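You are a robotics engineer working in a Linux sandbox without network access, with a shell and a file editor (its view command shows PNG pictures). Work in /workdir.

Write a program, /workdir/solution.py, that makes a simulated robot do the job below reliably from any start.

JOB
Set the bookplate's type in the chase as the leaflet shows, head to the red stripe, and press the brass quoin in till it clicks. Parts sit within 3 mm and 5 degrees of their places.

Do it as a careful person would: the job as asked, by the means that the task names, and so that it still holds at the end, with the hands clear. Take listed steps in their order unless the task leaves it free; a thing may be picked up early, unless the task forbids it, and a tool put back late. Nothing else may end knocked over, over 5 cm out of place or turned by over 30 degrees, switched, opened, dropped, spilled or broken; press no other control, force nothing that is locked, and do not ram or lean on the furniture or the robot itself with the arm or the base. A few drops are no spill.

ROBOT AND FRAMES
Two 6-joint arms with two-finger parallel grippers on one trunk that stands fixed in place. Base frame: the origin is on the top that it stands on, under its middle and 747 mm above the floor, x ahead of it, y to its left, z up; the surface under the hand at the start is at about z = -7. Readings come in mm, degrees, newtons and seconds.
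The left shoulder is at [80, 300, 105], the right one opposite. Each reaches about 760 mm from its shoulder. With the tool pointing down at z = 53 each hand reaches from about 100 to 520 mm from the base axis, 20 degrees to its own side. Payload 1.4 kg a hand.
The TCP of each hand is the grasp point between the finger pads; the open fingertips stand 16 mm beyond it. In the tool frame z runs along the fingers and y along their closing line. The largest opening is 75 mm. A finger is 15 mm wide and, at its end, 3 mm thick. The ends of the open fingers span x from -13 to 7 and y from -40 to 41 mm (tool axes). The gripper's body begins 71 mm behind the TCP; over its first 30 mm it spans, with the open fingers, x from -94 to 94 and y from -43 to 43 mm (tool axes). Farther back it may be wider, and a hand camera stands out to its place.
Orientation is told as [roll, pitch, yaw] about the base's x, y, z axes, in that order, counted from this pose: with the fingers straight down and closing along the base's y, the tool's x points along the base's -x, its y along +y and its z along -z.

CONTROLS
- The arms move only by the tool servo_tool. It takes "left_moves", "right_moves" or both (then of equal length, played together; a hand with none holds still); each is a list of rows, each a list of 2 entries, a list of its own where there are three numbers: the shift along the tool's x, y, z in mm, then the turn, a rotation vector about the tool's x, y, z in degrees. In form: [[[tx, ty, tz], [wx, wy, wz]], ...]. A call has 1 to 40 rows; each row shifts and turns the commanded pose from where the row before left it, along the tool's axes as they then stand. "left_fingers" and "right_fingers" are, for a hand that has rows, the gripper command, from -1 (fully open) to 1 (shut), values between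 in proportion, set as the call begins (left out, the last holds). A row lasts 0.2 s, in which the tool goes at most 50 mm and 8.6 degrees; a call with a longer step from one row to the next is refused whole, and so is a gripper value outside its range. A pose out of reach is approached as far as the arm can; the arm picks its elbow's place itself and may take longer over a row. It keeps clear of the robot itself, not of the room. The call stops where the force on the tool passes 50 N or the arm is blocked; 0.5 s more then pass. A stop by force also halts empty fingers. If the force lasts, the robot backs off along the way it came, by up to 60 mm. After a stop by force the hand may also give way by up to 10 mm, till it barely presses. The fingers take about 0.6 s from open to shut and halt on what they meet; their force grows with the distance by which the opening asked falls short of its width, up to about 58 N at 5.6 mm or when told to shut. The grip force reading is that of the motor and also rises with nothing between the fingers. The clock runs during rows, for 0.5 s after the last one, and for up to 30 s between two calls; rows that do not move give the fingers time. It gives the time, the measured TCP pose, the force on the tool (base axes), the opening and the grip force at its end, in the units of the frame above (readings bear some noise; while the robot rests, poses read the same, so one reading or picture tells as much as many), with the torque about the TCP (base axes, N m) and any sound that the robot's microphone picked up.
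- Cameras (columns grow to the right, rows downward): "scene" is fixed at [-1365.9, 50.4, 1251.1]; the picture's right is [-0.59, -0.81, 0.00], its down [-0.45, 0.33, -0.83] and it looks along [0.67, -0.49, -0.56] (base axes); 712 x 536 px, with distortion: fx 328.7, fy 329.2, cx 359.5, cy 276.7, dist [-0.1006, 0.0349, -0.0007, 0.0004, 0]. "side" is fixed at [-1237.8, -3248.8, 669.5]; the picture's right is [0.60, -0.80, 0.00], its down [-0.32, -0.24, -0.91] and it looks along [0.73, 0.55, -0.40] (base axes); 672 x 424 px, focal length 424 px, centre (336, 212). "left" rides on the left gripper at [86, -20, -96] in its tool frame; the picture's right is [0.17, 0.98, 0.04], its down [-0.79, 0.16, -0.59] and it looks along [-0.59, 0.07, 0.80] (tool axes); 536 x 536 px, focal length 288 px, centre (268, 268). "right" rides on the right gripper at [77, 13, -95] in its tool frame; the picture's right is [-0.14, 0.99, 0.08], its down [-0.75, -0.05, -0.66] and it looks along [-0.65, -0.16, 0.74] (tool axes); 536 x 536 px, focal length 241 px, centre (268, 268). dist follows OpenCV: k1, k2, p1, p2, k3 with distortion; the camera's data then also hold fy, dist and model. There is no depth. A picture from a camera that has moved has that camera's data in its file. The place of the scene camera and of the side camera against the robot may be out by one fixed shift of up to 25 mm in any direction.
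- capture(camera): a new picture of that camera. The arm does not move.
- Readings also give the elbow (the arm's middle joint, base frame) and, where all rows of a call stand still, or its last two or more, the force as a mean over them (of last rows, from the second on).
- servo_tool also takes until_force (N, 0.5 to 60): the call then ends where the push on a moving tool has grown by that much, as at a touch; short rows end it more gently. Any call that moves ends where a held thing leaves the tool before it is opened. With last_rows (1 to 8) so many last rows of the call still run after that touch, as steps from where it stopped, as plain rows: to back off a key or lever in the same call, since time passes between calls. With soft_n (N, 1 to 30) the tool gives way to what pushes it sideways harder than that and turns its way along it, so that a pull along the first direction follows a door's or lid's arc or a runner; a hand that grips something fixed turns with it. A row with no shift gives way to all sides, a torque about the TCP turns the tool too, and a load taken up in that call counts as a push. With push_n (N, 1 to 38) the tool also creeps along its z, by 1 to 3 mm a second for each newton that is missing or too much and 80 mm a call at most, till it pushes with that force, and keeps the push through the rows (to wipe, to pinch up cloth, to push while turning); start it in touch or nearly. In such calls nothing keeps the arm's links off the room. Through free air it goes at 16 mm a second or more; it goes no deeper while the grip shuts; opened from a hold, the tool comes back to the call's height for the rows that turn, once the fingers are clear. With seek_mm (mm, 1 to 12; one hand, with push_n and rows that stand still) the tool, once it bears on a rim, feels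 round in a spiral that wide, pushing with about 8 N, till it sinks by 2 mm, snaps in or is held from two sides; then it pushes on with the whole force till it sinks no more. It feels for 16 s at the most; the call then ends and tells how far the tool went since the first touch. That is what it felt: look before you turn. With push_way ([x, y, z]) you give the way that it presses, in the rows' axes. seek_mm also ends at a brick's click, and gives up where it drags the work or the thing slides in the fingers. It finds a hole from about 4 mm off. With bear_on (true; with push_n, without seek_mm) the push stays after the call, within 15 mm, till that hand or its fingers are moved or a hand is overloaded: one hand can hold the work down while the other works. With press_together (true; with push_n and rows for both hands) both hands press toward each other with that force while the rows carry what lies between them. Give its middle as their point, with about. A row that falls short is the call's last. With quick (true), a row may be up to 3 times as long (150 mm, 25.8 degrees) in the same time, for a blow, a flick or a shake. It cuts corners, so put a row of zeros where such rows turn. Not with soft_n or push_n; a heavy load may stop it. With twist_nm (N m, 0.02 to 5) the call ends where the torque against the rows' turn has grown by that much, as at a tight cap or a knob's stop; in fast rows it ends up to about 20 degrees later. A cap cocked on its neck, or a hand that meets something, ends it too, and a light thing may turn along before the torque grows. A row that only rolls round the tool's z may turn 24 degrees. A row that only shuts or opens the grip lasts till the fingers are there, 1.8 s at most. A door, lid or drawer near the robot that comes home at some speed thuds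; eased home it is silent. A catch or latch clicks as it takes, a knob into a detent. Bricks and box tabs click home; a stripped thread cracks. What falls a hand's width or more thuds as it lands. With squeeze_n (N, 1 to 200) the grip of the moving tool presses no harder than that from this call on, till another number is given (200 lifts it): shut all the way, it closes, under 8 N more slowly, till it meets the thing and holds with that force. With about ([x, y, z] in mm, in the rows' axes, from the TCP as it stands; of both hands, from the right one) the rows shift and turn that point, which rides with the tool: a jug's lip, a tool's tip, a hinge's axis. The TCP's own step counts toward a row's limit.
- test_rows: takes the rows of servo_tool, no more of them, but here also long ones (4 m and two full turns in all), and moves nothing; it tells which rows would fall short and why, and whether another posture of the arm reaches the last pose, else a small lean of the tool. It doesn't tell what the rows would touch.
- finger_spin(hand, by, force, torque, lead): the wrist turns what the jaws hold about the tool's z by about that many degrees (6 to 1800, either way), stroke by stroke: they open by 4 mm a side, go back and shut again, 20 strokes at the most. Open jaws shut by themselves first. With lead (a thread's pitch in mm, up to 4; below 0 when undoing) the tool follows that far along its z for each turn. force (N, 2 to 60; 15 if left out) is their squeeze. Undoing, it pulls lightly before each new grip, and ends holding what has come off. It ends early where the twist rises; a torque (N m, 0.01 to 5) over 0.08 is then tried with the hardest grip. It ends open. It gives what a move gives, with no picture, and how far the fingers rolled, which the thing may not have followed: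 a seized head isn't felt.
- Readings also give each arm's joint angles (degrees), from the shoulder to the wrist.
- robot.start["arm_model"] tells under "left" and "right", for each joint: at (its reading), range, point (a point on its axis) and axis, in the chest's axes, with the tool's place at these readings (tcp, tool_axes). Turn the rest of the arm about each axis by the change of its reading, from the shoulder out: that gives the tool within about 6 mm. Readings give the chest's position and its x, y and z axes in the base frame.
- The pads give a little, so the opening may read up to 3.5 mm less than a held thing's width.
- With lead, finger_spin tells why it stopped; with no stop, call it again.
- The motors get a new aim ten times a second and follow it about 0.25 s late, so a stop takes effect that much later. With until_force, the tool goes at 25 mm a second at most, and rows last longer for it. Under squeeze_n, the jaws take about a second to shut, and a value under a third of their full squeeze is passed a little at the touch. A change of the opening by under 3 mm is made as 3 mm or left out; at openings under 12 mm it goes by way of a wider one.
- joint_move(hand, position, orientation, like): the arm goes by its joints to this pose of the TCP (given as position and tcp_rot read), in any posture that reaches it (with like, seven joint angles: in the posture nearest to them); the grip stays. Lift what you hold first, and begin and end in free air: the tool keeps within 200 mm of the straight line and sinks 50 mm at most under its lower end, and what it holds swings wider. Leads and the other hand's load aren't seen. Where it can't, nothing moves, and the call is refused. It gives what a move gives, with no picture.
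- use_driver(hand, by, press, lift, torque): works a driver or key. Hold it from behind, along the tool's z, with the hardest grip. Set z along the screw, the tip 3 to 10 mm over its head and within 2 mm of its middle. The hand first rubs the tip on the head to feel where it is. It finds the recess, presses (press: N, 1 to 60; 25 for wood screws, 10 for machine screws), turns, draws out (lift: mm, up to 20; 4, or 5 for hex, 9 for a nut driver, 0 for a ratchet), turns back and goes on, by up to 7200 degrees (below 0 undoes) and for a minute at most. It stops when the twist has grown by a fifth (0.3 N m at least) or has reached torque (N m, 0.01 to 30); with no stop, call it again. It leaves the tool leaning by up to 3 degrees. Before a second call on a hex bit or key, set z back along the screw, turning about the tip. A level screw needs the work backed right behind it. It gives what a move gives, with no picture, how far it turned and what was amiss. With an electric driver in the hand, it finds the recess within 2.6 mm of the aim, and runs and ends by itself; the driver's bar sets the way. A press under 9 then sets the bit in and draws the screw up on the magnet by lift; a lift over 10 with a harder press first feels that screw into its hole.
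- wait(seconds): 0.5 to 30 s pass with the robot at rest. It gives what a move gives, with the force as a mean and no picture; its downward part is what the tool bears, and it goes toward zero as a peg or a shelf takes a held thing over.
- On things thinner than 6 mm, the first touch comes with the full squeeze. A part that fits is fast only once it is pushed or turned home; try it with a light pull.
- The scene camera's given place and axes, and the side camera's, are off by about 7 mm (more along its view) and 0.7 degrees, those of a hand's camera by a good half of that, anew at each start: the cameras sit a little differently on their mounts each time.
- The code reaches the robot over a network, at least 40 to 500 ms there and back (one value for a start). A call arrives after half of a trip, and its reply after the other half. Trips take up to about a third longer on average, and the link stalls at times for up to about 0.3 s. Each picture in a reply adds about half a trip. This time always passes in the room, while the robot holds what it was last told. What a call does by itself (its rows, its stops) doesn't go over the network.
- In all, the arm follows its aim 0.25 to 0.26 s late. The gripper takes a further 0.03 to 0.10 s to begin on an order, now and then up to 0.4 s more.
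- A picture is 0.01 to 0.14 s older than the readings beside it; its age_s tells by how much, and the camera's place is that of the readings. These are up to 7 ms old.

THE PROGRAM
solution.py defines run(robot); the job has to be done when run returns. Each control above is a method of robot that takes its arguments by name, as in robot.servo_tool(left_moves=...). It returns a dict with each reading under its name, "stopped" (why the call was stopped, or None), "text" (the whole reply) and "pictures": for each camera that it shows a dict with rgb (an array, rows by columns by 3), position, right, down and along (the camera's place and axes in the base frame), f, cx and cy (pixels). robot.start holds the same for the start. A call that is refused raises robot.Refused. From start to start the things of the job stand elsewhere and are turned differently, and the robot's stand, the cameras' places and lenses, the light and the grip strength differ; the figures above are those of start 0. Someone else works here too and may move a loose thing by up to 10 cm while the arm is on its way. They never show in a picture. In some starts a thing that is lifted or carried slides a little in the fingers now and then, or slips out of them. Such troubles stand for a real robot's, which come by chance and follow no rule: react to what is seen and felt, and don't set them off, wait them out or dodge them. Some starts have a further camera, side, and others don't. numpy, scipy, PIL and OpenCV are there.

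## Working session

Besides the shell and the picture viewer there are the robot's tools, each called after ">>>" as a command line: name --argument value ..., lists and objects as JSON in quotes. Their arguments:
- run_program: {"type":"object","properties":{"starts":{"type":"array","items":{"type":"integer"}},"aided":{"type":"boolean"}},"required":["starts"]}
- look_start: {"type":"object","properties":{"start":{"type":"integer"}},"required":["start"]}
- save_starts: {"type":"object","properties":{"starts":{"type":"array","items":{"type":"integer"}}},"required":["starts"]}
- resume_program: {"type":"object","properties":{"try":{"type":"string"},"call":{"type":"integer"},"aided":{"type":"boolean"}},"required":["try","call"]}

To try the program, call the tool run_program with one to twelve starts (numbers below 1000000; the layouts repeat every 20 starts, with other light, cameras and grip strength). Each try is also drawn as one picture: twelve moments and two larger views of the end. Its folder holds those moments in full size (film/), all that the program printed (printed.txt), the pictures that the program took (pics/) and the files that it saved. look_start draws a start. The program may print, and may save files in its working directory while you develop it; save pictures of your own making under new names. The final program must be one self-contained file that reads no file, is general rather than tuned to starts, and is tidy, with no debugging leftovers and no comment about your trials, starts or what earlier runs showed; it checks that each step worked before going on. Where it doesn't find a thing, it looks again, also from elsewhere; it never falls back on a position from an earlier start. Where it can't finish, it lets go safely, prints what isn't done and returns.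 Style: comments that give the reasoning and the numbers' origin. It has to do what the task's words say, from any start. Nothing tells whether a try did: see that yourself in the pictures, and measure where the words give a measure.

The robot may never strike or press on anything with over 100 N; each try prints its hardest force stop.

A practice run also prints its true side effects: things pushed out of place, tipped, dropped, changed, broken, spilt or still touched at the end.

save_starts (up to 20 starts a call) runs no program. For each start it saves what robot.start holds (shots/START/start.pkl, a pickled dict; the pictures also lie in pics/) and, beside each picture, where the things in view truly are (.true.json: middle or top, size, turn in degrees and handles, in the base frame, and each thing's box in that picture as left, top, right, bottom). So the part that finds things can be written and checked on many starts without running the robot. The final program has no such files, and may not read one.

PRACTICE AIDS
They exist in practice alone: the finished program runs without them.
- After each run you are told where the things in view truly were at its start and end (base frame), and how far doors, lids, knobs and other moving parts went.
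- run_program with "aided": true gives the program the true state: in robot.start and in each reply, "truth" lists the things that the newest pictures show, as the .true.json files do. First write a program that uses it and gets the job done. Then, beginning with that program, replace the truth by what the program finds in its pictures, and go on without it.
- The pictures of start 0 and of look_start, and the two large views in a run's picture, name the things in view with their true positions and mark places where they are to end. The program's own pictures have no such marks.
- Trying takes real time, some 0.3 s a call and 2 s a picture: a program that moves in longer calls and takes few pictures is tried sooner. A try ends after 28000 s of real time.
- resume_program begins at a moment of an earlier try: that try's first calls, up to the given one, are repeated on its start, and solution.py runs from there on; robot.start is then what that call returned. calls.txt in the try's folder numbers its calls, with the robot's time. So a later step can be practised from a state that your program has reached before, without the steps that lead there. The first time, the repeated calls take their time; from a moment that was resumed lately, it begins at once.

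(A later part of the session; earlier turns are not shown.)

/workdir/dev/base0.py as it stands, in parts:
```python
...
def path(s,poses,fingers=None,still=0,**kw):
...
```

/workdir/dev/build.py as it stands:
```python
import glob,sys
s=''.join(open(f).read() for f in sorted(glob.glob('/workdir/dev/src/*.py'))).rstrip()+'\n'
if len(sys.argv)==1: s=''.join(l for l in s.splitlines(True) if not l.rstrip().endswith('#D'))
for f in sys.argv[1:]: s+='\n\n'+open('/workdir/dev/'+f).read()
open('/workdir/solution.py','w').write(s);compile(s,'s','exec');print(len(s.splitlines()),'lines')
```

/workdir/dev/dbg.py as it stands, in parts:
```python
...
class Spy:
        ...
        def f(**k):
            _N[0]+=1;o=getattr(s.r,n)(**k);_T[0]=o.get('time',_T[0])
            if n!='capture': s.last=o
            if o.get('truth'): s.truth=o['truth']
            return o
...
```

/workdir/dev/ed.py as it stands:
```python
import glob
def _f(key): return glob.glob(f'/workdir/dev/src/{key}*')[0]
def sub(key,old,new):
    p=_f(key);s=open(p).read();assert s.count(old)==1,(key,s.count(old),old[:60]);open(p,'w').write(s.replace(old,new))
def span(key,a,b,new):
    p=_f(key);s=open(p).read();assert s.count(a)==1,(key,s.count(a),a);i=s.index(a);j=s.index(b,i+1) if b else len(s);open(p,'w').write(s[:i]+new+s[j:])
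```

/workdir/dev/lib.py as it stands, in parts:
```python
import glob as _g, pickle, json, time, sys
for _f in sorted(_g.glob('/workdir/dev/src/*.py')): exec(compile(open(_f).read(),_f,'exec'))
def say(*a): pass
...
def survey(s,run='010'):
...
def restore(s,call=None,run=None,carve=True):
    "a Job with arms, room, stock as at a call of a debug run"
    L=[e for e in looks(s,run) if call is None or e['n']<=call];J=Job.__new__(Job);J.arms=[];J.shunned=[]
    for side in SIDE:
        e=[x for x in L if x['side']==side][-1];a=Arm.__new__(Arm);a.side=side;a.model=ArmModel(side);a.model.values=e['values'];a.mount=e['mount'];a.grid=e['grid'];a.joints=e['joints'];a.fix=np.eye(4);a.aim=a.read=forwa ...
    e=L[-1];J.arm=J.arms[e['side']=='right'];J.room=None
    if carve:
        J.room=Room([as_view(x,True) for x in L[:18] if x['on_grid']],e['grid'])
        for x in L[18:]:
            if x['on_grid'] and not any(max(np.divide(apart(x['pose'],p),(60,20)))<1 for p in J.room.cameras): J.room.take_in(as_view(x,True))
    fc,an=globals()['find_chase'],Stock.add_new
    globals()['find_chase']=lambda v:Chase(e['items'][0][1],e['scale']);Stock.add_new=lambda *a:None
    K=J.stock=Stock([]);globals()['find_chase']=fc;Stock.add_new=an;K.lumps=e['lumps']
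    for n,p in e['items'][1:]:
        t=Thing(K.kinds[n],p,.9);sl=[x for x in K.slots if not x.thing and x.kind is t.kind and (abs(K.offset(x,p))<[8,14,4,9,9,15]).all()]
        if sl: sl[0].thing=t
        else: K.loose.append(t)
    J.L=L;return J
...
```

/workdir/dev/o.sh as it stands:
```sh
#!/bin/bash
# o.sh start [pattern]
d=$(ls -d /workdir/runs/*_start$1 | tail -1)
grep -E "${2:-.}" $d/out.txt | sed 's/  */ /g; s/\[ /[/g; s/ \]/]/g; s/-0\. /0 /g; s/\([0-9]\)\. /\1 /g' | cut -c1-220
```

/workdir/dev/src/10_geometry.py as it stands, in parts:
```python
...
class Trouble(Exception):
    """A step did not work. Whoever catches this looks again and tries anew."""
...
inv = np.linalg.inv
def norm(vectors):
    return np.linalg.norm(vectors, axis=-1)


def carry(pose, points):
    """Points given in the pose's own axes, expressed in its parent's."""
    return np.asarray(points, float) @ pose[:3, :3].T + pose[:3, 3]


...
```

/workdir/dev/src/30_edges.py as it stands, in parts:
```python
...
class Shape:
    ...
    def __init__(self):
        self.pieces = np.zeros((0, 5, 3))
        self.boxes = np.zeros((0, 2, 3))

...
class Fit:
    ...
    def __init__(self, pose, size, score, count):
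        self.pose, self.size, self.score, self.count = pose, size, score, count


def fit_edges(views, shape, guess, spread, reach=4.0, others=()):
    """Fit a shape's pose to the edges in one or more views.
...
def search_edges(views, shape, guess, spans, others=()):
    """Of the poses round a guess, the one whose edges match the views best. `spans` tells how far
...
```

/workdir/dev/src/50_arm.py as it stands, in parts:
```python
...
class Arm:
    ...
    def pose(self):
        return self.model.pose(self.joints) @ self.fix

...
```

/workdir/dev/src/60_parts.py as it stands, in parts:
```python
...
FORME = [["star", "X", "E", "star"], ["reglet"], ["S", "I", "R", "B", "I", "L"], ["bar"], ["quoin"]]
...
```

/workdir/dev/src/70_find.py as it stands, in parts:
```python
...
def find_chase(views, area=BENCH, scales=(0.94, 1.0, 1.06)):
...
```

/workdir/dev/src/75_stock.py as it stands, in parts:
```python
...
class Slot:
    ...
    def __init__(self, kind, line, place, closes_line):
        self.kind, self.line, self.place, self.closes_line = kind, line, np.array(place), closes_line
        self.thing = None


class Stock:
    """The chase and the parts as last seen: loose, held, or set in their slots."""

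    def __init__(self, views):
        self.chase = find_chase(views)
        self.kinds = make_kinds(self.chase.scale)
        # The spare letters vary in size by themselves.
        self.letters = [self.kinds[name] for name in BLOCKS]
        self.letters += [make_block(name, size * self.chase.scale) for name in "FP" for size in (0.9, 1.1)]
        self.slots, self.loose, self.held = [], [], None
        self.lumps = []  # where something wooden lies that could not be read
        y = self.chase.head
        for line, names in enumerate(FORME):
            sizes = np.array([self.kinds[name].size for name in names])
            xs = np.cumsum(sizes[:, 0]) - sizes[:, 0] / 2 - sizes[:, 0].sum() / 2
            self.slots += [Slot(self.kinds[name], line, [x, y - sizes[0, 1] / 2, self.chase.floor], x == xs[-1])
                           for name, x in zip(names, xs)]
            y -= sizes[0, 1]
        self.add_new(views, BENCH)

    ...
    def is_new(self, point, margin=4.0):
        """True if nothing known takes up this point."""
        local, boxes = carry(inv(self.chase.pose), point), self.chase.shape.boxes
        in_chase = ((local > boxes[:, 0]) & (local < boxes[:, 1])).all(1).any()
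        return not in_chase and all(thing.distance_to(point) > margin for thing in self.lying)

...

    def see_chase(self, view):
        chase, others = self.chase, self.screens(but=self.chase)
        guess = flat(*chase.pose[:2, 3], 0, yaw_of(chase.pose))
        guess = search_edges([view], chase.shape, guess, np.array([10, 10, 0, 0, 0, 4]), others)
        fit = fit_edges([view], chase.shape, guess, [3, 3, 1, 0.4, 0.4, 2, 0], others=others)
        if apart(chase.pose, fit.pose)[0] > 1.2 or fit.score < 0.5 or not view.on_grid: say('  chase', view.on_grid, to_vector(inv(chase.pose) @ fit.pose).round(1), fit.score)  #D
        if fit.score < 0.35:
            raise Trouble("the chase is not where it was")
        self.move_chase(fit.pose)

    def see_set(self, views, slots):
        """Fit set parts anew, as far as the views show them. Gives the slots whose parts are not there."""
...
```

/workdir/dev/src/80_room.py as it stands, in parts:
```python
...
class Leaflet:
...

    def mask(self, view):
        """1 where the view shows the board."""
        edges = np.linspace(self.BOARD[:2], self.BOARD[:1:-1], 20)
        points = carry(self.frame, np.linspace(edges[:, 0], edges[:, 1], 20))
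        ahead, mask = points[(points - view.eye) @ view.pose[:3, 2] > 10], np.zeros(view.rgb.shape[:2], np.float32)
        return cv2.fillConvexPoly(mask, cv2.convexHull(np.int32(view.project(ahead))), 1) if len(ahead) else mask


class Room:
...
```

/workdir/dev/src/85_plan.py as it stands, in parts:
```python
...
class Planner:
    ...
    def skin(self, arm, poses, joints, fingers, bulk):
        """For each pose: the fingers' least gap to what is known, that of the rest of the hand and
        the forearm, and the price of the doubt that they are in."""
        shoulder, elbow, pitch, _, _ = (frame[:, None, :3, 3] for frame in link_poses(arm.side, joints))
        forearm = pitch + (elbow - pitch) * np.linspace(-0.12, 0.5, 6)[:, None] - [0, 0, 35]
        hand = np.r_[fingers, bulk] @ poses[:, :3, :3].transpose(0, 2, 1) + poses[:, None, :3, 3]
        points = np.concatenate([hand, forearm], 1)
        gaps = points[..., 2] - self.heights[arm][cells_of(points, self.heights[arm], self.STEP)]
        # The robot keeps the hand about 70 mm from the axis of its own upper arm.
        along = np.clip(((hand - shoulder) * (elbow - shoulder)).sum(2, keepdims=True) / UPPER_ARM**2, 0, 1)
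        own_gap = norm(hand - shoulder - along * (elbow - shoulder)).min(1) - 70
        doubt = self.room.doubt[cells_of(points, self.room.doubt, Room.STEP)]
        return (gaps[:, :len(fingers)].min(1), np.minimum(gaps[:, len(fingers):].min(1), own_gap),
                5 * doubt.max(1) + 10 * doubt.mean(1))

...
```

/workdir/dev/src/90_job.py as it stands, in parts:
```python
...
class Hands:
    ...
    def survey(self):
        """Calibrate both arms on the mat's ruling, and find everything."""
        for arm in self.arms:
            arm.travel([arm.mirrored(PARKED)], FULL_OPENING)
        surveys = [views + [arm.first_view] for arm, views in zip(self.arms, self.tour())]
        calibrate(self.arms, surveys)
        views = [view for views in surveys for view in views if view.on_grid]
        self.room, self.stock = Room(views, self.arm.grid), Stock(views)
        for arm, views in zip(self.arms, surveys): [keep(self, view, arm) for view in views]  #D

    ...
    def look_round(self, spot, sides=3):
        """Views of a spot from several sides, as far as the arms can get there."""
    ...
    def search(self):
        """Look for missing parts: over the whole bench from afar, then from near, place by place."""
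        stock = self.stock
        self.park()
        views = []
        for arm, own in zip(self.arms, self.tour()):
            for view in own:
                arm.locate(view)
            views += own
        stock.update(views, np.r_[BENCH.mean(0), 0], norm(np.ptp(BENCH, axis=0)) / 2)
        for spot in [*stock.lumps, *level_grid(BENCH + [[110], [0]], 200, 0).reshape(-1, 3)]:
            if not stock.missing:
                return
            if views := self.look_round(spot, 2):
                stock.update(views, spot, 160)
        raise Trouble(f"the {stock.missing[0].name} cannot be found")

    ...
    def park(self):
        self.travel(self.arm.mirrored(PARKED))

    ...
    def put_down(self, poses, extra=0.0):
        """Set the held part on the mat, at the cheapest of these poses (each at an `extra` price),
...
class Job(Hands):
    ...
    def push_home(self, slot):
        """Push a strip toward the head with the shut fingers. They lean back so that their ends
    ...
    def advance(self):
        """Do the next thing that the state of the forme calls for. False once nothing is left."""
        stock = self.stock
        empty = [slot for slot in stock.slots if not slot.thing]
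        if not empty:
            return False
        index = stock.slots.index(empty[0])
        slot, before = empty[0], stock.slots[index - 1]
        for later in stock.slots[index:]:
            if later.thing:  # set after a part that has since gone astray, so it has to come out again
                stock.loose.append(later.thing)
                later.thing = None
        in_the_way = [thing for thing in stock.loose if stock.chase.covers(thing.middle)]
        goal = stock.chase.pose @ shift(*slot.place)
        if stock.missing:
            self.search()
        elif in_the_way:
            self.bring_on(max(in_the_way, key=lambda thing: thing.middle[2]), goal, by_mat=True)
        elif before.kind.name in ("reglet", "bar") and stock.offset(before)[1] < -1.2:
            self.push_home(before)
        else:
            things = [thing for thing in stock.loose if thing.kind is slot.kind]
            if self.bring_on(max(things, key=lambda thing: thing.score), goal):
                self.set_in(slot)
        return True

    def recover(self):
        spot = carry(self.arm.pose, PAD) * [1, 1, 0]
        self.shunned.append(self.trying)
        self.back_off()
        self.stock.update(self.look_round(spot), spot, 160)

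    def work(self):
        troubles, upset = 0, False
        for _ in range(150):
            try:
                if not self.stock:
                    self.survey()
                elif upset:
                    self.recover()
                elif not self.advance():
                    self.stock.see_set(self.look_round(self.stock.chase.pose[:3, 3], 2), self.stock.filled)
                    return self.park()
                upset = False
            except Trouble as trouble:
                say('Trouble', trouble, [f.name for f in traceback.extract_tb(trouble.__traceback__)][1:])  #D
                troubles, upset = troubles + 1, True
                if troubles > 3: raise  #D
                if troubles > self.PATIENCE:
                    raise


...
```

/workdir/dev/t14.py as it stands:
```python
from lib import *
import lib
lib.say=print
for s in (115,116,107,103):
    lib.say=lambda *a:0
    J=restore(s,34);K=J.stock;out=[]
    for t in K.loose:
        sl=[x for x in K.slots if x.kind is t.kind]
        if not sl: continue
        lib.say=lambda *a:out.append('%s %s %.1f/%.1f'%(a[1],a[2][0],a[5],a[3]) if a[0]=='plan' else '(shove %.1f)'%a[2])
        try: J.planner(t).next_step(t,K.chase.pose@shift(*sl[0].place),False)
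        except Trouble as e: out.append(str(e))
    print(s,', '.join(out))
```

```bash
cd /workdir && cat > /tmp/e.py <<'EOF'
import sys; sys.path.insert(0,'/workdir/dev')
from ed import *
sub('85','''        # The robot keeps the hand about 70 mm from the axis of its own upper arm.
''','''        # The robot halts a hand whose skin comes within about 25 mm of its own upper arm's axis.
''')
sub('85','.min(1) - 70','.min(1) - 28')
sub('80','''    def mask(self, view):''','''    def hides(self, point):
        """True behind the board, where its own pictures seem to lie when they are taken for things on the bench."""
        x, y, _ = carry(inv(self.frame), point)
        return y > 0 and abs(x) < self.BOARD[3, 0] + y

    def mask(self, view):''')
sub('75','''    def __init__(self, views):
        self.chase = find_chase(views)''','''    def __init__(self, views, leaflet):
        self.chase, self.leaflet = find_chase(views), leaflet''')
sub('75','return not in_chase and all(','return not (in_chase or self.leaflet.hides(point)) and all(')
sub('90','''        self.room, self.stock = Room(views, self.arm.grid), Stock(views)
''','''        self.room = Room(views, self.arm.grid)
        self.stock = Stock(views, self.room.leaflet)
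''')
sub('75','''        self.thing = None


class Stock''','''        self.thing, self.pushes = None, 0


class Stock''')
sub('90','''        stock = self.stock
        x, y = stock.offset(slot)[:2]
''','''        stock = self.stock
        slot.pushes += 1
        x, y = stock.offset(slot)[:2]
''')
sub('90','''stock.offset(before)[1] < -1.2:
            self.push_home(before)''','''stock.offset(before)[1] < -1.2 - 0.4 * before.pushes:
            self.push_home(before)  # a gap that outlasts the pushing is more likely an error of sight''')
span('90','    def work(self):',None,'''    def inspect(self):
        """Measure the locked forme from two sides, and tell what is not within 3 mm and 5 degrees of its place."""
        stock = self.stock
        views = self.look_round(stock.chase.pose[:3, 3], 2)
        stock.see_chase(*views)
        astray = stock.see_set(views, stock.slots)
        for slot in stock.slots:
            offset = stock.offset(slot)
            if slot in astray or norm(offset[:3]) > 3 or norm(offset[3:]) > 5:
                print(f"Not done: the {slot.kind.name} in line {slot.line + 1} does not seem to be at its place.")

    def work(self):
        troubles, upset = 0, False
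        for _ in range(150):
            try:
                if not self.stock:
                    self.survey()
                elif upset:
                    self.recover()
                elif not self.advance():
                    self.inspect()
                    return self.park()
                upset = False
            except Trouble as trouble:
                say('Trouble', trouble, [f.name for f in traceback.extract_tb(trouble.__traceback__)][1:])  #D
                troubles, upset = troubles + 1, True
                if troubles > 5: raise  #D
                if troubles > self.PATIENCE:
                    raise
        raise Trouble("the work goes round in circles")

    def give_up(self, trouble):
        """Empty the hand and draw it back, as far as that can still be done, and tell what is left."""
        left = [slot.kind.name for slot in self.stock.slots if not slot.thing] if self.stock else sum(FORME, [])
        print(f"Not done, because {trouble}. Still to be set: {', '.join(left) or 'nothing'}.")
        if self.stock:
            for action in (self.back_off, lambda: self.stock.held and self.put_down([self.taken_from]), self.park):
                with contextlib.suppress(Trouble):
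                    action()


def run(robot):
    robot = Spy(robot)  #D
    job = Job(robot)
    try:
        job.work()
    except Trouble as trouble:
        job.give_up(trouble)
''')
sub('75','''    def see_chase(self, view):''','''    def see_chase(self, *views):''')
sub('75','search_edges([view], chase.shape','search_edges(views, chase.shape')
sub('75','fit_edges([view], chase.shape','fit_edges(views, chase.shape')
sub('75',"or not view.on_grid: say('  chase', view.on_grid,","or not views[0].on_grid: say('  chase', views[0].on_grid,")
EOF
python3 /tmp/e.py && sed -n 1,40p dev/src/10_geometry.py && sed -i 's/Stock(\[\]);/Stock([],J.room and J.room.leaflet);/' dev/lib.py && cat dev/src/30_edges.py
```

```text
import collections
import copy
import functools
import itertools

import cv2
import numpy as np
from scipy import fft, ndimage
from scipy.optimize import least_squares
from scipy.spatial.transform import Rotation


class Trouble(Exception):
    """A step did not work. Whoever catches this looks again and tries anew."""


# ======================================================================================
# Poses: 4 x 4 matrices, mm and degrees. "World" is the base frame with z = 0 on the mat.
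# ======================================================================================

def turn(axis, degrees):
    """Turn about x (0), y (1) or z (2); an array of angles gives an array of poses."""
    angle = np.radians(degrees)
    pose = np.zeros(np.shape(angle) + (4, 4))
    i, j = (axis + 1) % 3, (axis + 2) % 3
    pose[..., 3, 3] = pose[..., axis, axis] = 1
    pose[..., i, i] = pose[..., j, j] = np.cos(angle)
    pose[..., j, i] = np.sin(angle)
    pose[..., i, j] = -pose[..., j, i]
    return pose


def shift(x=0.0, y=0.0, z=0.0):
    pose = np.eye(4)
    pose[:3, 3] = x, y, z
    return pose


def flat(x, y, z, yaw):
    return shift(x, y, z) @ turn(2, yaw)
# ======================================================================================
# Wire models and how they are fitted to a picture's edges
# ======================================================================================

class Shape:
    """Edges cut into short pieces, with the solid boxes that can hide them.

    A row of `pieces` holds five vectors: middle, half length, the normals of the two faces
    that meet there (seen if one of them is), and the way to the darker side (zero: unknown).
    """

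    def __init__(self):
        self.pieces = np.zeros((0, 5, 3))
        self.boxes = np.zeros((0, 2, 3))

    def line(self, a, b, faces=((0, 0, 1), (0, 0, 1)), dark=(0, 0, 0), step=4.0):
        a, b = np.array(a, float), np.array(b, float)
        count = max(1, round(norm(b - a) / step))
        rows = np.zeros((count, 5, 3))
        rows[:, 0] = a + np.outer((np.arange(count) + 0.5) / count, b - a)
        rows[:, 1:] = (b - a) / count / 2, *faces, dark
        self.pieces = np.concatenate([self.pieces, rows])
        return self

    def solid(self, low, high):
        self.boxes = np.concatenate([self.boxes, [[low, high]]])
        return self

    def box(self, low, high, step=4.0):
        ends, unit = np.array([low, high], float), np.eye(3)
        for along, (m, n) in itertools.product(range(3), itertools.product((0, 1), repeat=2)):
            i, j = (along + 1) % 3, (along + 2) % 3
            edge = ends.copy()
            edge[:, i], edge[:, j] = ends[m, i], ends[n, j]
            self.line(*edge, faces=(unit[i] * (2 * m - 1), unit[j] * (2 * n - 1)), step=step)
        return self.solid(low, high)

    def scaled(self, factor):
        other = Shape()
        other.pieces, other.boxes = self.pieces.copy(), self.boxes * factor
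        other.pieces[:, :2] *= factor
        return other


def hidden_by(boxes, pose, points, eye):
    """Which points the boxes (in `pose`) hide from the eye. The boxes are shrunk by 0.2 mm
    so that they do not hide their own edges."""
    back = inv(pose)
    start = carry(back, points)[:, None]
    way = carry(back, eye) - start + 1e-9
    one, other = (boxes[:, 0] + 0.2 - start) / way, (boxes[:, 1] - 0.2 - start) / way
    enters, leaves = np.minimum(one, other).max(2), np.maximum(one, other).min(2)
    return ((enters < leaves) & (leaves > 0) & (enters < 1)).any(1)


def visible_pieces(view, shape, pose, others=()):
    """The shape's pieces that this view shows; `others` are (shape, pose) that may hide them."""
    sight = carry(inv(pose), view.eye) - shape.pieces[:, 0]
    facing = np.einsum("nfk,nk->nf", shape.pieces[:, 2:4], sight) / norm(sight)[:, None]
    pieces = shape.pieces[facing.max(1) > 0.08]
    points = carry(pose, pieces[:, 0])
    seen = view.shows(points)
    for solid, place in ((shape, pose), *others):
        seen &= ~hidden_by(solid.boxes, place, points, view.eye)
    return pieces[seen]


def edge_candidates(view, pieces, pose, reach):
    """Across each piece, the four clearest edges within `reach` pixels.
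    Gives the pieces' pixels, their normals, the edges' offsets and their clearness (0 to 1)."""
    middle = view.project(carry(pose, pieces[:, 0]))
    half = view.project(carry(pose, pieces[:, 0] + pieces[:, 1])) - middle
    normal = half[:, ::-1] * [1, -1] / np.maximum(norm(half), 1e-6)[:, None]
    across, along = np.arange(-reach - 2, reach + 2.1, 0.5), np.linspace(-0.8, 0.8, 5)
    spots = (middle[:, None, None] + along[:, None, None] * half[:, None, None]
             + across[:, None] * normal[:, None, None])
    profile = sample(view.rgb, spots.reshape(len(pieces), -1, 2)).reshape(len(pieces), 5, -1, 3).mean(1)
    slope = 2 * ndimage.gaussian_filter1d(profile, 1.3, axis=1, order=1, mode="nearest")
    steepness = norm(slope) / np.sqrt(3)
    darker = np.sign(((view.project(carry(pose, pieces[:, 0] + pieces[:, 4])) - middle) * normal).sum(1))
    contrast = steepness / (profile.mean(2) + 25)
    # A slope of 1.5 % a pixel stands clear of the grain. Sharpening leaves weaker false
    # edges two pixels beside a strong one; the second factor takes those down.
    clear = contrast**2 / (contrast**2 + 0.015**2)
    clear *= (steepness / (ndimage.maximum_filter1d(steepness, 11, axis=1) + 1e-6)) ** 2
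    clear *= slope.sum(2) * darker[:, None] <= 0
    before, here, after = steepness[:, :-2], steepness[:, 1:-1], steepness[:, 2:]
    clear = clear[:, 1:-1] * ((here > before) & (here >= after))
    offset = across[1:-1] + 0.25 * np.clip((after - before) / np.maximum(2 * here - before - after, 1e-6), -1, 1)
    best = np.argsort(-clear, axis=1)[:, :4]
    return middle, normal, np.take_along_axis(offset, best, 1), np.take_along_axis(clear, best, 1)


class Fit:
    """A fitted pose and size factor, the share of the edge pieces that found an edge, and their number."""

    def __init__(self, pose, size, score, count):
        self.pose, self.size, self.score, self.count = pose, size, score, count


def fit_edges(views, shape, guess, spread, reach=4.0, others=()):
    """Fit a shape's pose to the edges in one or more views.

    `spread` tells how far the guess may be out: shifts and turns in the shape's own axes,
    then the size (0.01 is 1 %). Each piece is drawn to all edges near it, the more the
    nearer, within a window that narrows; so a wrong edge beside the right one does no harm.
    """
    spread = np.maximum(np.asarray(spread, float), 1e-5)
    state, score, count = np.zeros(7), 0.0, 0

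    def posed(vector):
        return guess @ from_vector(vector) @ np.diag([1 + vector[6]] * 3 + [1])

    for window in (reach, min(reach, 2.0)):
        pose, found = posed(state), []
        for view in views:
            pieces = visible_pieces(view, shape, pose, others)
            if len(pieces):
                middle, normal, offset, clear = edge_candidates(view, pieces, pose, window)
                slopes = [((view.project(carry(posed(state + 1e-3 * unit), pieces[:, 0])) - middle) * normal).sum(1)
                          for unit in np.eye(7)]
                found.append((np.transpose(slopes) * 1e3, offset, clear))
        if not found:
            return Fit(guess, 1.0, 0.0, 0)
        slopes, offset, clear = (np.concatenate(column) for column in zip(*found))
        step = np.zeros(7)
        for width in np.geomspace(0.6 * window, 0.45, 12):
            pull = clear * np.exp(-0.5 * ((offset - (slopes @ step)[:, None]) / width) ** 2)
            pull /= (pull.sum(1, keepdims=True) + 0.25) * width**2  # 0.25: the odds that the edge is not there
            step = np.linalg.solve((slopes.T * pull.sum(1)) @ slopes + np.diag(spread**-2.0),
                                   slopes.T @ (pull * offset).sum(1) - state / spread**2)
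        state = state + step
        hits = (clear * np.exp(-0.5 * ((offset - (slopes @ step)[:, None]) / 0.7) ** 2)).max(1)
        score, count = hits.mean(), len(hits)
    return Fit(guess @ from_vector(state), 1 + state[6], score, count)


def edge_field(rgb, blur, knee):
    """Edges as vectors of twice their normal's angle, so that light-to-dark and dark-to-light
    add up. Their length levels off at 1 beyond a slope of `knee` (share of the brightness a pixel)."""
    levels = cv2.GaussianBlur(np.log(rgb.astype(np.float32) + 20), (0, 0), blur)
    gx, gy = cv2.Sobel(levels, -1, 1, 0) / 8, cv2.Sobel(levels, -1, 0, 1) / 8
    xx, yy, xy = (gx * gx).mean(2), (gy * gy).mean(2), (gx * gy).mean(2)
    return np.dstack([xx - yy, 2 * xy]) / np.sqrt((xx + yy + 1e-9) * (xx + yy + knee**2))[..., None]


def search_edges(views, shape, guess, spans, others=()):
    """Of the poses round a guess, the one whose edges match the views best. `spans` tells how far
    to go each way: shifts (in steps of 1 mm) and turns (of 1.5 mm at the shape's ends), in its own axes."""
    shown = [(view, pieces) for view in views if len(pieces := visible_pieces(view, shape, guess, others)) > 5]
    steps = np.repeat([1.0, np.degrees(1.5 / abs(shape.pieces[:, 0]).max())], 3)
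    ticks = [np.arange(-n, n + 1) * step for n, step in zip(np.ceil(spans / steps), steps)]
    shifts = np.array(list(itertools.product(*ticks[:3]))) @ guess[:3, :3].T
    best = (0.0, guess)
    for turns in itertools.product(*ticks[3:]):
        pose = guess @ from_vector((0, 0, 0) + turns)
        match = -0.05 * norm(shifts)  # where the edges leave it open, stay near the guess
        for view, pieces in shown:
            points = carry(pose, pieces[:, 0])
            along = view.project(points + pieces[:, 1] @ pose[:3, :3].T) - view.project(points)
            twice = 2 * np.arctan2(along[:, 0], -along[:, 1])
            found = sample(view.edges, view.project(points + shifts[:, None]))
            match += (found * np.c_[np.cos(twice), np.sin(twice)]).sum((1, 2))
        if match.max() > best[0]:
            best = (match.max(), shift(*shifts[match.argmax()]) @ pose)
    return best[1]
```

```bash
cd /workdir && sed -i 's/^import copy$/import contextlib\nimport copy/' dev/src/10_geometry.py && python3 dev/build.py dbg.py && python3 dev/lint.py | grep undefined; cd dev && time python3 t14.py
```

```text
2303 lines
115 I r 2.1/2.4, star r 0.1/0.5, star l 0.1/0.3, B r 1.2/2.2, E l 0.1/0.6, R l 0.2/0.4, X l 3.5/3.8, S l 0.1/1.5, L l 0.2/0.8, (shove 6.7), I r 4.3/4.9, reglet r 3.0/3.8, bar r 0.2/0.8, quoin r 0.6/4.6
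116 B l 1.6/1.7, star l 0.6/1.9, L l 0.5/0.9, I l 0.1/0.3, E l 0.3/1.7, (shove 9.3), X l 4.1/6.0, R l 2.1/2.3, I l 0.2/0.5, S l 0.5/1.0, star l 0.8/2.0, reglet r 2.6/3.0, bar r 0.4/0.7, quoin r 0.9/3.7
107 R r 0.4/2.0, L l 0.2/1.5, star r 0.7/0.9, S l 0.5/1.1, star r 0.7/0.9, X l 0.4/1.3, I l 1.0/1.6, I r 1.4/1.6, B r 0.2/0.9, E r 0.3/0.4, reglet r 0.2/0.6, bar r 0.1/0.3, quoin r 0.4/5.6
103 S l 0.1/0.1, R r 0.0/1.3, B r 0.3/0.6, star l 0.0/0.1, I r 0.1/0.1, E l 0.3/0.4, star l 1.0/1.3, I r 1.5/1.6, L l 0.4/1.7, X r 0.3/1.6, reglet r 1.1/1.5, bar r 0.6/0.7, quoin l 0.5/3.1
real	0m41.605s
user	0m39.883s
sys	0m1.889s
```

>>> run_program --starts '[117,107,100,102,104,108]'

```text
start 117: the program ran to its end; ended at 835 s after 425 calls; force stops 0; side effects: none; picture: runs/020_start117/film.png
truly, at the start (base frame, mm): type chase middle [381.0, 0.0, 12.0], turned -105.0 degrees; star block middle [430.0, 318.0, 12.0], turned 92.0 degrees; letter e block middle [162.0, -22.0, 12.0], turned -8.0 degrees; letter x block middle [433.0, 238.0, 12.0], turned -36.0 degrees; star block middle [222.0, -227.0, 12.0], turned 64.0 degrees; letter l block middle [161.0, 317.0, 12.0], turned 21.0 degrees; letter i block middle [301.0, 357.0, 12.0], turned 92.0 degrees; letter b block middle [567.0, 375.0, 12.0], turned 169.0 degrees; letter r block middle [519.0, -311.0, 12.0], turned -136.0 degrees; letter i block middle [483.0, -372.0, 12.0], turned -10.0 degrees; letter s block middle [464.0, 188.0, 12.0], turned -16.0 degrees; wooden reglet middle [383.0, -166.0, 10.0], turned 9.0 degrees; metal furniture bar middle [273.0, -324.0, 10.0], turned 152.0 degrees; spring quoin middle [394.0, -272.0, 8.0], turned 88.0 degrees; letter f block middle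 [325.0, 291.0, 16.0], turned -65.0 degrees; letter p block middle [379.0, 180.0, 11.0], turned -150.0 degrees
truly, at the end (base frame, mm): type chase middle [382.0, 0.0, 12.0], turned -105.0 degrees; star block middle [434.0, 36.0, 24.0], turned 75.0 degrees; letter e block middle [418.0, -24.0, 24.0], turned -105.0 degrees; letter x block middle [425.0, 3.0, 24.0], turned -105.0 degrees; star block middle [409.0, -55.0, 24.0], turned 75.0 degrees; letter l block middle [362.0, -51.0, 24.0], turned -103.0 degrees; letter i block middle [383.0, 39.0, 24.0], turned -105.0 degrees; letter b block middle [371.0, -12.0, 24.0], turned -103.0 degrees; letter r block middle [379.0, 17.0, 24.0], turned -105.0 degrees; letter i block middle [366.0, -32.0, 24.0], turned -103.0 degrees; letter s block middle [386.0, 57.0, 24.0], turned -105.0 degrees; wooden reglet middle [399.0, -4.0, 22.0], turned 75.0 degrees; metal furniture bar middle [248.0, 46.0, 10.0], turned -117.0 degrees; spring quoin middle [394.0, -272.0, 8.0], turned 88.0 degrees; letter f block middle [325.0, 291.0, 16.0], turned -65.0 degrees; linen cloth middle [322.0, -481.0, 21.0], its own corners [[293.0, -471.0, 0.0], [222.0, -551.0, 16.0], [433.0, -527.0, 0.0], [351.0, -417.0, 0.0]], 25% lying open
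Not done, because no way was found to take the E. Still to be set: E, star, reglet, S, I, R, B, I, L, bar, quoin.

start 107: the program ran to its end; ended at 795 s after 435 calls; force stops 0; side effects: none; picture: runs/020_start107/film.png
truly, at the start (base frame, mm): type chase middle [358.0, -100.0, 6.0], turned -85.0 degrees; letter x block middle [370.0, 161.0, 6.0], turned -10.0 degrees; star block middle [175.0, 87.0, 6.0], turned 19.0 degrees; letter r block middle [474.0, -409.0, 6.0], turned -75.0 degrees; letter s block middle [345.0, 88.0, 6.0], turned 19.0 degrees; wooden reglet middle [206.0, -207.0, 4.0], turned 171.0 degrees; metal furniture bar middle [398.0, -259.0, 4.0], turned -18.0 degrees; spring quoin middle [578.0, -349.0, 2.0], turned 82.0 degrees; letter p block middle [420.0, 104.0, 5.0], turned -32.0 degrees; linen cloth middle [404.0, -552.0, 15.0], its own corners [[374.0, -547.0, -5.0], [316.0, -637.0, 10.0], [521.0, -580.0, -5.0], [422.0, -485.0, -5.0]], 25% lying open; marble bookend middle [625.0, -549.0, 62.0], turned 171.0 degrees; bookplate leaflet middle [615.0, -7.0, 122.0], turned -88.0 degrees; sample book leaflet middle [480.0, 280.0, -233.0], turned -110.0 degrees; wall shelf leaflet middle [583.0, -302.0, -233.0], turned -113.0 degrees
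truly, at the end (base frame, mm): type chase middle [359.0, -100.0, 6.0], turned -85.0 degrees; star block middle [393.0, -53.0, 16.0], turned 95.0 degrees; star block middle [401.0, -141.0, 16.0], turned 95.0 degrees; letter l block middle [359.0, -151.0, 16.0], turned -85.0 degrees; letter b block middle [355.0, -114.0, 16.0], turned -85.0 degrees; letter r block middle [353.0, -87.0, 16.0], turned -85.0 degrees; letter i block middle [351.0, -66.0, 16.0], turned -85.0 degrees; letter s block middle [349.0, -48.0, 16.0], turned -85.0 degrees; wooden reglet middle [376.0, -99.0, 15.0], turned -85.0 degrees; metal furniture bar middle [329.0, -102.0, 15.0], turned 95.0 degrees; spring quoin middle [312.0, -105.0, 22.0], turned -85.0 degrees; letter f block middle [265.0, 180.0, 12.0], turned -137.0 degrees; linen cloth middle [404.0, -552.0, 15.0], its own corners [[374.0, -547.0, -5.0], [316.0, -637.0, 10.0], [521.0, -580.0, -5.0], [422.0, -485.0, -5.0]], 25% lying open

start 100: the program ran to its end; ended at 791 s after 459 calls; force stops 0; side effects: none; picture: runs/020_start100/film.png
truly, at the start (base frame, mm): type chase middle [335.0, -98.0, 4.0], turned -75.0 degrees; letter e block middle [199.0, 121.0, 4.0], turned 127.0 degrees; letter x block middle [254.0, 42.0, 4.0], turned 27.0 degrees; letter i block middle [399.0, 266.0, 4.0], turned -26.0 degrees; letter b block middle [121.0, 164.0, 4.0], turned 69.0 degrees; letter r block middle [296.0, 286.0, 4.0], turned -86.0 degrees; letter i block middle [509.0, -332.0, 4.0], turned -60.0 degrees; letter s block middle [139.0, -81.0, 4.0], turned -153.0 degrees; wooden reglet middle [380.0, -218.0, 3.0], turned -159.0 degrees; metal furniture bar middle [521.0, -210.0, 3.0], turned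 -74.0 degrees; letter f block middle [334.0, 217.0, 9.0], turned -77.0 degrees; letter p block middle [329.0, 160.0, 4.0], turned -103.0 degrees; linen cloth middle [414.0, -525.0, 14.0], its own corners [[384.0, -521.0, -6.0], [329.0, -613.0, 9.0], [532.0, -549.0, -6.0], [430.0, -457.0, -6.0]], 25% lying open; bookplate leaflet middle [582.0, 69.0, 116.0], turned -77.0 degrees
truly, at the end (base frame, mm): type chase middle [335.0, -98.0, 4.0], turned -75.0 degrees; star block middle [381.0, -128.0, 14.0], turned -75.0 degrees; letter l block middle [344.0, -145.0, 14.0], turned -75.0 degrees; wooden reglet middle [351.0, -94.0, 13.0], turned -75.0 degrees; metal furniture bar middle [308.0, -105.0, 13.0], turned -75.0 degrees; spring quoin middle [293.0, -110.0, 19.0], turned -75.0 degrees; letter f block middle [334.0, 217.0, 9.0], turned -77.0 degrees; letter p block middle [329.0, 160.0, 4.0], turned -103.0 degrees; linen cloth middle [414.0, -525.0, 14.0], its own corners [[384.0, -521.0, -6.0], [329.0, -613.0, 9.0], [532.0, -549.0, -6.0], [430.0, -457.0, -6.0]], 25% lying open

start 102: the program ran to its end; ended at 1195 s after 590 calls; force stops 0; side effects: type furniture was dropped, not set down; picture: runs/020_start102/film.png
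truly, at the start (base frame, mm): type chase middle [357.0, -32.0, 10.0], turned 167.0 degrees; star block middle [367.0, 95.0, 10.0], turned 162.0 degrees; letter e block middle [445.0, -280.0, 10.0], turned -85.0 degrees; letter x block middle [333.0, 321.0, 10.0], turned -74.0 degrees; star block middle [246.0, -159.0, 10.0], turned -38.0 degrees; letter l block middle [525.0, 222.0, 10.0], turned 178.0 degrees; letter i block middle [234.0, 73.0, 10.0], turned 155.0 degrees; letter b block middle [285.0, 189.0, 10.0], turned 78.0 degrees; letter r block middle [481.0, -328.0, 10.0], turned 8.0 degrees; letter i block middle [229.0, 222.0, 10.0], turned -18.0 degrees; letter s block middle [531.0, 322.0, 10.0], turned 65.0 degrees; wooden reglet middle [144.0, -223.0, 8.0], turned 143.0 degrees; metal furniture bar middle [299.0, -248.0, 8.0], turned -103.0 degrees; spring quoin middle [407.0, -201.0, 6.0], turned -51.0 degrees; letter f block middle [447.0, 259.0, 15.0], turned -102.0 degrees; letter p block middle [397.0, 192.0, 11.0], turned -45.0 degrees
truly, at the end (base frame, mm): type chase middle [357.0, -32.0, 10.0], turned 167.0 degrees; star block middle [306.0, -59.0, 21.0], turned 167.0 degrees; letter e block middle [336.0, -66.0, 21.0], turned 167.0 degrees; letter x block middle [361.0, -72.0, 21.0], turned 167.0 degrees; star block middle [392.0, -79.0, 21.0], turned -13.0 degrees; letter l block middle [310.0, -16.0, 21.0], turned 167.0 degrees; letter i block middle [327.0, -20.0, 21.0], turned -13.0 degrees; letter b block middle [346.0, -25.0, 21.0], turned 167.0 degrees; letter r block middle [372.0, -31.0, 21.0], turned 167.0 degrees; letter i block middle [392.0, -36.0, 21.0], turned 167.0 degrees; letter s block middle [409.0, -40.0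, 21.0], turned 167.0 degrees; wooden reglet middle [354.0, -48.0, 19.0], turned 167.0 degrees; metal furniture bar middle [213.0, -50.0, 21.0], turned 155.0 degrees; spring quoin middle [407.0, -201.0, 6.0], turned -51.0 degrees; linen cloth middle [224.0, -435.0, 19.0], its own corners [[198.0, -420.0, -1.0], [110.0, -482.0, 15.0], [322.0, -505.0, -1.0], [266.0, -380.0, -1.0]], 25% lying open; letter p block middle [397.0, 192.0, 11.0], turned -45.0 degrees
Not done, because the bar is not where it was. Still to be set: bar, quoin.

start 104: the program ran to its end; ended at 892 s after 522 calls; force stops 0; side effects: none; picture: runs/020_start104/film.png
truly, at the start (base frame, mm): type chase middle [307.0, -78.0, 11.0], turned -105.0 degrees; star block middle [325.0, 304.0, 10.0], turned 167.0 degrees; letter e block middle [404.0, 221.0, 10.0], turned 179.0 degrees; letter x block middle [315.0, 93.0, 10.0], turned 28.0 degrees; star block middle [344.0, -257.0, 10.0], turned -51.0 degrees; letter l block middle [379.0, -358.0, 10.0], turned 92.0 degrees; letter i block middle [243.0, 196.0, 10.0], turned 74.0 degrees; letter b block middle [452.0, -49.0, 10.0], turned -172.0 degrees; letter r block middle [121.0, -20.0, 10.0], turned 179.0 degrees; letter s block middle [468.0, 37.0, 10.0], turned -12.0 degrees; wooden reglet middle [36.0, -80.0, 9.0], turned 169.0 degrees; metal furniture bar middle [257.0, -429.0, 9.0], turned 12.0 degrees; spring quoin middle [283.0, -302.0, 7.0], turned -103.0 degrees; letter f block middle [388.0, 160.0, 11.0], turned -113.0 degrees; spray bottle middle [528.0, 320.0, 133.0], turned -20.0 degrees; letter p block middle [406.0, 91.0, 9.0], turned -74.0 degrees
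truly, at the end (base frame, mm): type chase middle [307.0, -78.0, 11.0], turned -105.0 degrees; star block middle [334.0, -133.0, 22.0], turned 75.0 degrees; letter e block middle [342.0, -102.0, 22.0], turned -105.0 degrees; letter x block middle [349.0, -76.0, 22.0], turned -105.0 degrees; star block middle [358.0, -44.0, 22.0], turned 75.0 degrees; letter l block middle [288.0, -129.0, 22.0], turned -105.0 degrees; letter i block middle [312.0, -41.0, 22.0], turned 75.0 degrees; letter r block middle [306.0, -63.0, 22.0], turned -105.0 degrees; letter i block middle [293.0, -110.0, 22.0], turned 75.0 degrees; letter s block middle [317.0, -24.0, 22.0], turned -105.0 degrees; wooden reglet middle [324.0, -83.0, 20.0], turned 75.0 degrees; metal furniture bar middle [276.0, -70.0, 20.0], turned 75.0 degrees; spring quoin middle [259.0, -65.0, 28.0], turned -105.0 degrees; linen cloth middle [168.0, -532.0, 19.0], its own corners [[142.0, -516.0, -1.0], [53.0, -575.0, 15.0], [264.0, -605.0, -1.0], [212.0, -478.0, -1.0]], 25% lying open; spray bottle middle [528.0, 320.0, 133.0], turned -20.0 degrees; letter p block middle [406.0, 91.0, 9.0], turned -74.0 degrees

start 108: the program ran to its end; ended at 258 s after 117 calls; force stops 0; side effects: none; picture: runs/020_start108/film.png
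truly, at the start (base frame, mm): type chase middle [355.0, -144.0, 7.0], turned 1.0 degrees; star block middle [251.0, -3.0, 6.0], turned 172.0 degrees; letter e block middle [122.0, 233.0, 6.0], turned -164.0 degrees; letter x block middle [147.0, 168.0, 6.0], turned -144.0 degrees; star block middle [362.0, -386.0, 6.0], turned -71.0 degrees; letter l block middle [124.0, -193.0, 6.0], turned 124.0 degrees; letter i block middle [353.0, 255.0, 6.0], turned 92.0 degrees; letter b block middle [418.0, 181.0, 6.0], turned 120.0 degrees; letter r block middle [218.0, 125.0, 6.0], turned 112.0 degrees; letter i block middle [402.0, 33.0, 6.0], turned 21.0 degrees; letter s block middle [94.0, -5.0, 6.0], turned -3.0 degrees; wooden reglet middle [229.0, -394.0, 5.0], turned 3.0 degrees; metal furniture bar middle [178.0, -45.0, 5.0], turned -57.0 degrees; spring quoin middle [425.0, -311.0, 3.0], turned -71.0 degrees; letter f block middle [325.0, 158.0, 7.0], turned -109.0 degrees; letter p block middle [445.0, 130.0, 7.0], turned -148.0 degrees
truly, at the end (base frame, mm): type chase middle [355.0, -144.0, 7.0], turned 1.0 degrees; star block middle [312.0, -117.0, 17.0], turned -179.0 degrees; letter e block middle [122.0, 233.0, 6.0], turned -164.0 degrees; letter x block middle [343.0, -115.0, 17.0], turned 1.0 degrees; star block middle [362.0, -386.0, 6.0], turned -71.0 degrees; letter l block middle [124.0, -193.0, 6.0], turned 124.0 degrees; letter b block middle [418.0, 181.0, 6.0], turned 120.0 degrees; letter r block middle [218.0, 125.0, 6.0], turned 112.0 degrees; letter i block middle [402.0, 33.0, 6.0], turned 21.0 degrees; letter s block middle [94.0, -5.0, 6.0], turned -3.0 degrees; wooden reglet middle [229.0, -394.0, 5.0], turned 3.0 degrees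; metal furniture bar middle [178.0, -45.0, 5.0], turned -57.0 degrees; spring quoin middle [425.0, -311.0, 3.0], turned -71.0 degrees; linen cloth middle [316.0, -533.0, 16.0], its own corners [[287.0, -524.0, -4.0], [217.0, -606.0, 12.0], [428.0, -577.0, -4.0], [343.0, -469.0, -4.0]], 25% lying open; letter f block middle [325.0, 158.0, 7.0], turned -109.0 degrees; letter p block middle [445.0, 130.0, 7.0], turned -148.0 degrees
Not done, because no way was found to take the E. Still to be set: E, star, reglet, S, I, R, B, I, L, bar, quoin.
```

```bash
cd /workdir && for s in 117 102 108; do echo == $s; cat runs/020_start$s/printed.txt; bash dev/o.sh $s 'Trouble|strang|gone|Error|press|shove|route|leaflet|short|stock'; done; for s in 107 100 104; do echo == $s;  bash dev/o.sh $s 'Trouble|strang|gone|Error|press|shove|route|leaflet|short|stock'; done
```

```text
== 117
Not done, because no way was found to take the E. Still to be set: E, star, reglet, S, I, R, B, I, L, bar, quoin.
 34 66 leaflet 0.84 1.05 [514.35 71.79] -88.64
 34 66 stock 1.06 bar:0.77 quoin:0.81~ missing [] lumps 4
369 695 Trouble the bar did not go down ['advance', 'set_in']
384 729 gone []
384 729 stock 1.06 quoin:0.81~ bar:0.77 missing ['E'] lumps 4
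417 799 gone []
417 799 stock 1.06 quoin:0.81~ bar:0.77 star:0.34 reglet:0.44 S:0.36 I:0.31 R:0.34 B:0.30 I:0.30 L:0.32 E:0.52 missing [] lumps 4
417 799 shove E inf inf
417 799 Trouble no way was found to take the E ['advance', 'bring_on', 'next_step', 'cheapest']
418 818 gone []
418 818 stock 1.06 quoin:0.81~ bar:0.77 E:0.52 star:0.34 reglet:0.44 S:0.36 I:0.31 R:0.34 B:0.30 I:0.30 L:0.32 missing [] lumps 3
418 818 shove E inf inf
418 818 Trouble no way was found to take the E ['advance', 'bring_on', 'next_step', 'cheapest']
421 824 gone []
421 824 stock 1.06 quoin:0.81~ bar:0.77 E:0.52 star:0.34 reglet:0.44 S:0.36 I:0.31 R:0.34 B:0.30 I:0.30 L:0.32 missing [] lumps 4
421 824 shove E inf inf
421 824 Trouble no way was found to take the E ['advance', 'bring_on', 'next_step', 'cheapest']
422 827 gone []
422 827 stock 1.06 quoin:0.81~ bar:0.77 E:0.52 star:0.34 reglet:0.44 S:0.36 I:0.31 R:0.34 B:0.30 I:0.30 L:0.32 missing [] lumps 3
422 827 shove E inf inf
422 827 Trouble no way was found to take the E ['advance', 'bring_on', 'next_step', 'cheapest']
423 830 gone []
423 830 stock 1.06 quoin:0.81~ bar:0.77 E:0.52 star:0.34 reglet:0.44 S:0.36 I:0.31 R:0.34 B:0.30 I:0.30 L:0.32 missing [] lumps 3
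423 830 shove E inf inf
423 830 Trouble no way was found to take the E ['advance', 'bring_on', 'next_step', 'cheapest']
== 102
Not done, because the bar is not where it was. Still to be set: bar, quoin.
 34 62 leaflet 0.81 1.01 [550.54 39.21] -104.07
 34 62 stock 0.98 quoin:0.67~ missing [] lumps 2
 55 123 route 14.26 3.32
100 200 route 13.84 3.3
292 592 route 12.6 3.34
369 726 route 12.11 3.34
465 902 Trouble a pose is out of the right arm's reach ['advance', 'set_in', 'set_strip', 'line_up', 'guide', 'steer', 'move', 'reading_for']
480 939 gone []
480 939 stock 0.98 quoin:0.67~ missing [] lumps 2
498 972 Trouble a pose is out of the right arm's reach ['advance', 'set_in', 'set_strip', 'line_up', 'guide', 'steer', 'move', 'reading_for']
513 1008 gone []
513 1008 stock 0.98 quoin:0.67~ missing [] lumps 2
543 1057 short 145.19 10.99 [55.71 25.34 87.65 61.13 -12.31 110.16] [70.59 4.59 103.06 66.09 -4.37 100.34] ['head pan, tilt: [2.7, 58.3]', 'stopped in row 6 (right hand): the held thing left the tool; the commanded pose 
543 1057 Trouble the right arm fell short: stopped in row 6 (right hand): the held thing left the tool; the commanded pose is now the measured one ['advance', 'set_in', 'go', 'travel', 'travel', 'follow']
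550 1076 gone []
550 1076 stock 0.98 quoin:0.67~ bar:0.62 missing [] lumps 2
558 1106 Trouble the bar is not where it was ['advance', 'bring_on', 'see_loose']
567 1137 gone []
567 1137 stock 0.98 quoin:0.67~ bar:0.67 missing [] lumps 2
578 1162 Trouble the fingers did not close on the bar ['advance', 'bring_on', 'take']
586 1183 gone ['bar']
586 1183 stock 0.98 quoin:0.67~ bar:0.55 missing [] lumps 2
588 1188 Trouble the bar is not where it was ['advance', 'bring_on', 'see_loose']
== 108
Not done, because no way was found to take the E. Still to be set: E, star, reglet, S, I, R, B, I, L, bar, quoin.
 34 60 leaflet 0.88 0.9 [508.45 29.31] -97.2
 34 60 stock 0.94 quoin:0.65~ missing [] lumps 5
 78 153 shove E inf inf
 78 153 Trouble no way was found to take the E ['advance', 'bring_on', 'next_step', 'cheapest']
 87 182 gone []
 87 182 stock 0.94 quoin:0.65~ missing [] lumps 5
 87 182 shove E inf inf
 87 182 Trouble no way was found to take the E ['advance', 'bring_on', 'next_step', 'cheapest']
 94 200 gone []
 94 200 stock 0.94 quoin:0.65~ missing [] lumps 5
 94 200 shove E inf inf
 94 200 Trouble no way was found to take the E ['advance', 'bring_on', 'next_step', 'cheapest']
101 216 gone []
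101 216 stock 0.94 quoin:0.65~ missing [] lumps 5
101 216 shove E inf inf
101 216 Trouble no way was found to take the E ['advance', 'bring_on', 'next_step', 'cheapest']
108 234 gone []
108 234 stock 0.94 quoin:0.65~ missing [] lumps 5
108 234 shove E inf inf
108 234 Trouble no way was found to take the E ['advance', 'bring_on', 'next_step', 'cheapest']
115 252 gone []
115 252 stock 0.94 quoin:0.65~ missing [] lumps 5
115 252 shove E inf inf
115 252 Trouble no way was found to take the E ['advance', 'bring_on', 'next_step', 'cheapest']
== 107
 34 66 leaflet 0.87 0.94 [518.48 -11.83] -88.28
 34 66 stock 0.99 quoin:0.53~ missing [] lumps 4
356 640 shove quoin inf inf
356 640 Trouble no way was found to take the quoin ['advance', 'bring_on', 'next_step', 'cheapest']
361 655 gone []
361 655 stock 0.99 quoin:0.53~ missing [] lumps 3
422 771 press 5 [1.0, 1.6, 4.4] False
424 773 press 10 [-0.5, 1.1, 17.5] True
== 100
 34 59 leaflet 0.83 0.9 [500.09 50.72] -76.68
 34 59 stock 0.92 quoin:0.79~ missing [] lumps 4
169 288 strangers [array([232.61, -121.09, 15.])]
388 664 strangers [array([501.94, -89.14, 15.])]
448 771 press 5 [-1.0, -0.2, 3.3] True
== 104
 34 59 leaflet 0.79 0.91 [511.99 -69.97] -101.23
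 34 59 stock 1.04 bar:0.80 quoin:0.77~ missing [] lumps 4
146 267 route 2012.05 1.11
146 267 Trouble no free way was found for the right arm ['advance', 'bring_on', 'look_round', 'go', 'travel', 'route']
147 269 gone []
147 269 stock 1.04 bar:0.80 quoin:0.77~ missing [] lumps 4
149 274 route 2013.24 1.24
149 274 Trouble no free way was found for the right arm ['advance', 'bring_on', 'look_round', 'go', 'travel', 'route']
157 298 gone []
157 298 stock 1.04 bar:0.80 quoin:0.77~ missing [] lumps 4
162 309 route 2020.12 2.56
162 309 Trouble no free way was found for the right arm ['advance', 'bring_on', 'go', 'travel', 'route']
170 334 gone []
170 334 stock 1.04 bar:0.80 quoin:0.77~ missing [] lumps 4
175 354 route 2019.18 2.78
175 354 Trouble no free way was found for the right arm ['advance', 'bring_on', 'go', 'travel', 'route']
183 377 gone []
183 377 stock 1.04 bar:0.80 quoin:0.77~ missing [] lumps 4
509 871 press 5 [1.4, 1.6, 8.9] False
511 873 press 10 [-0.6, 0.9, 20.4] True
```

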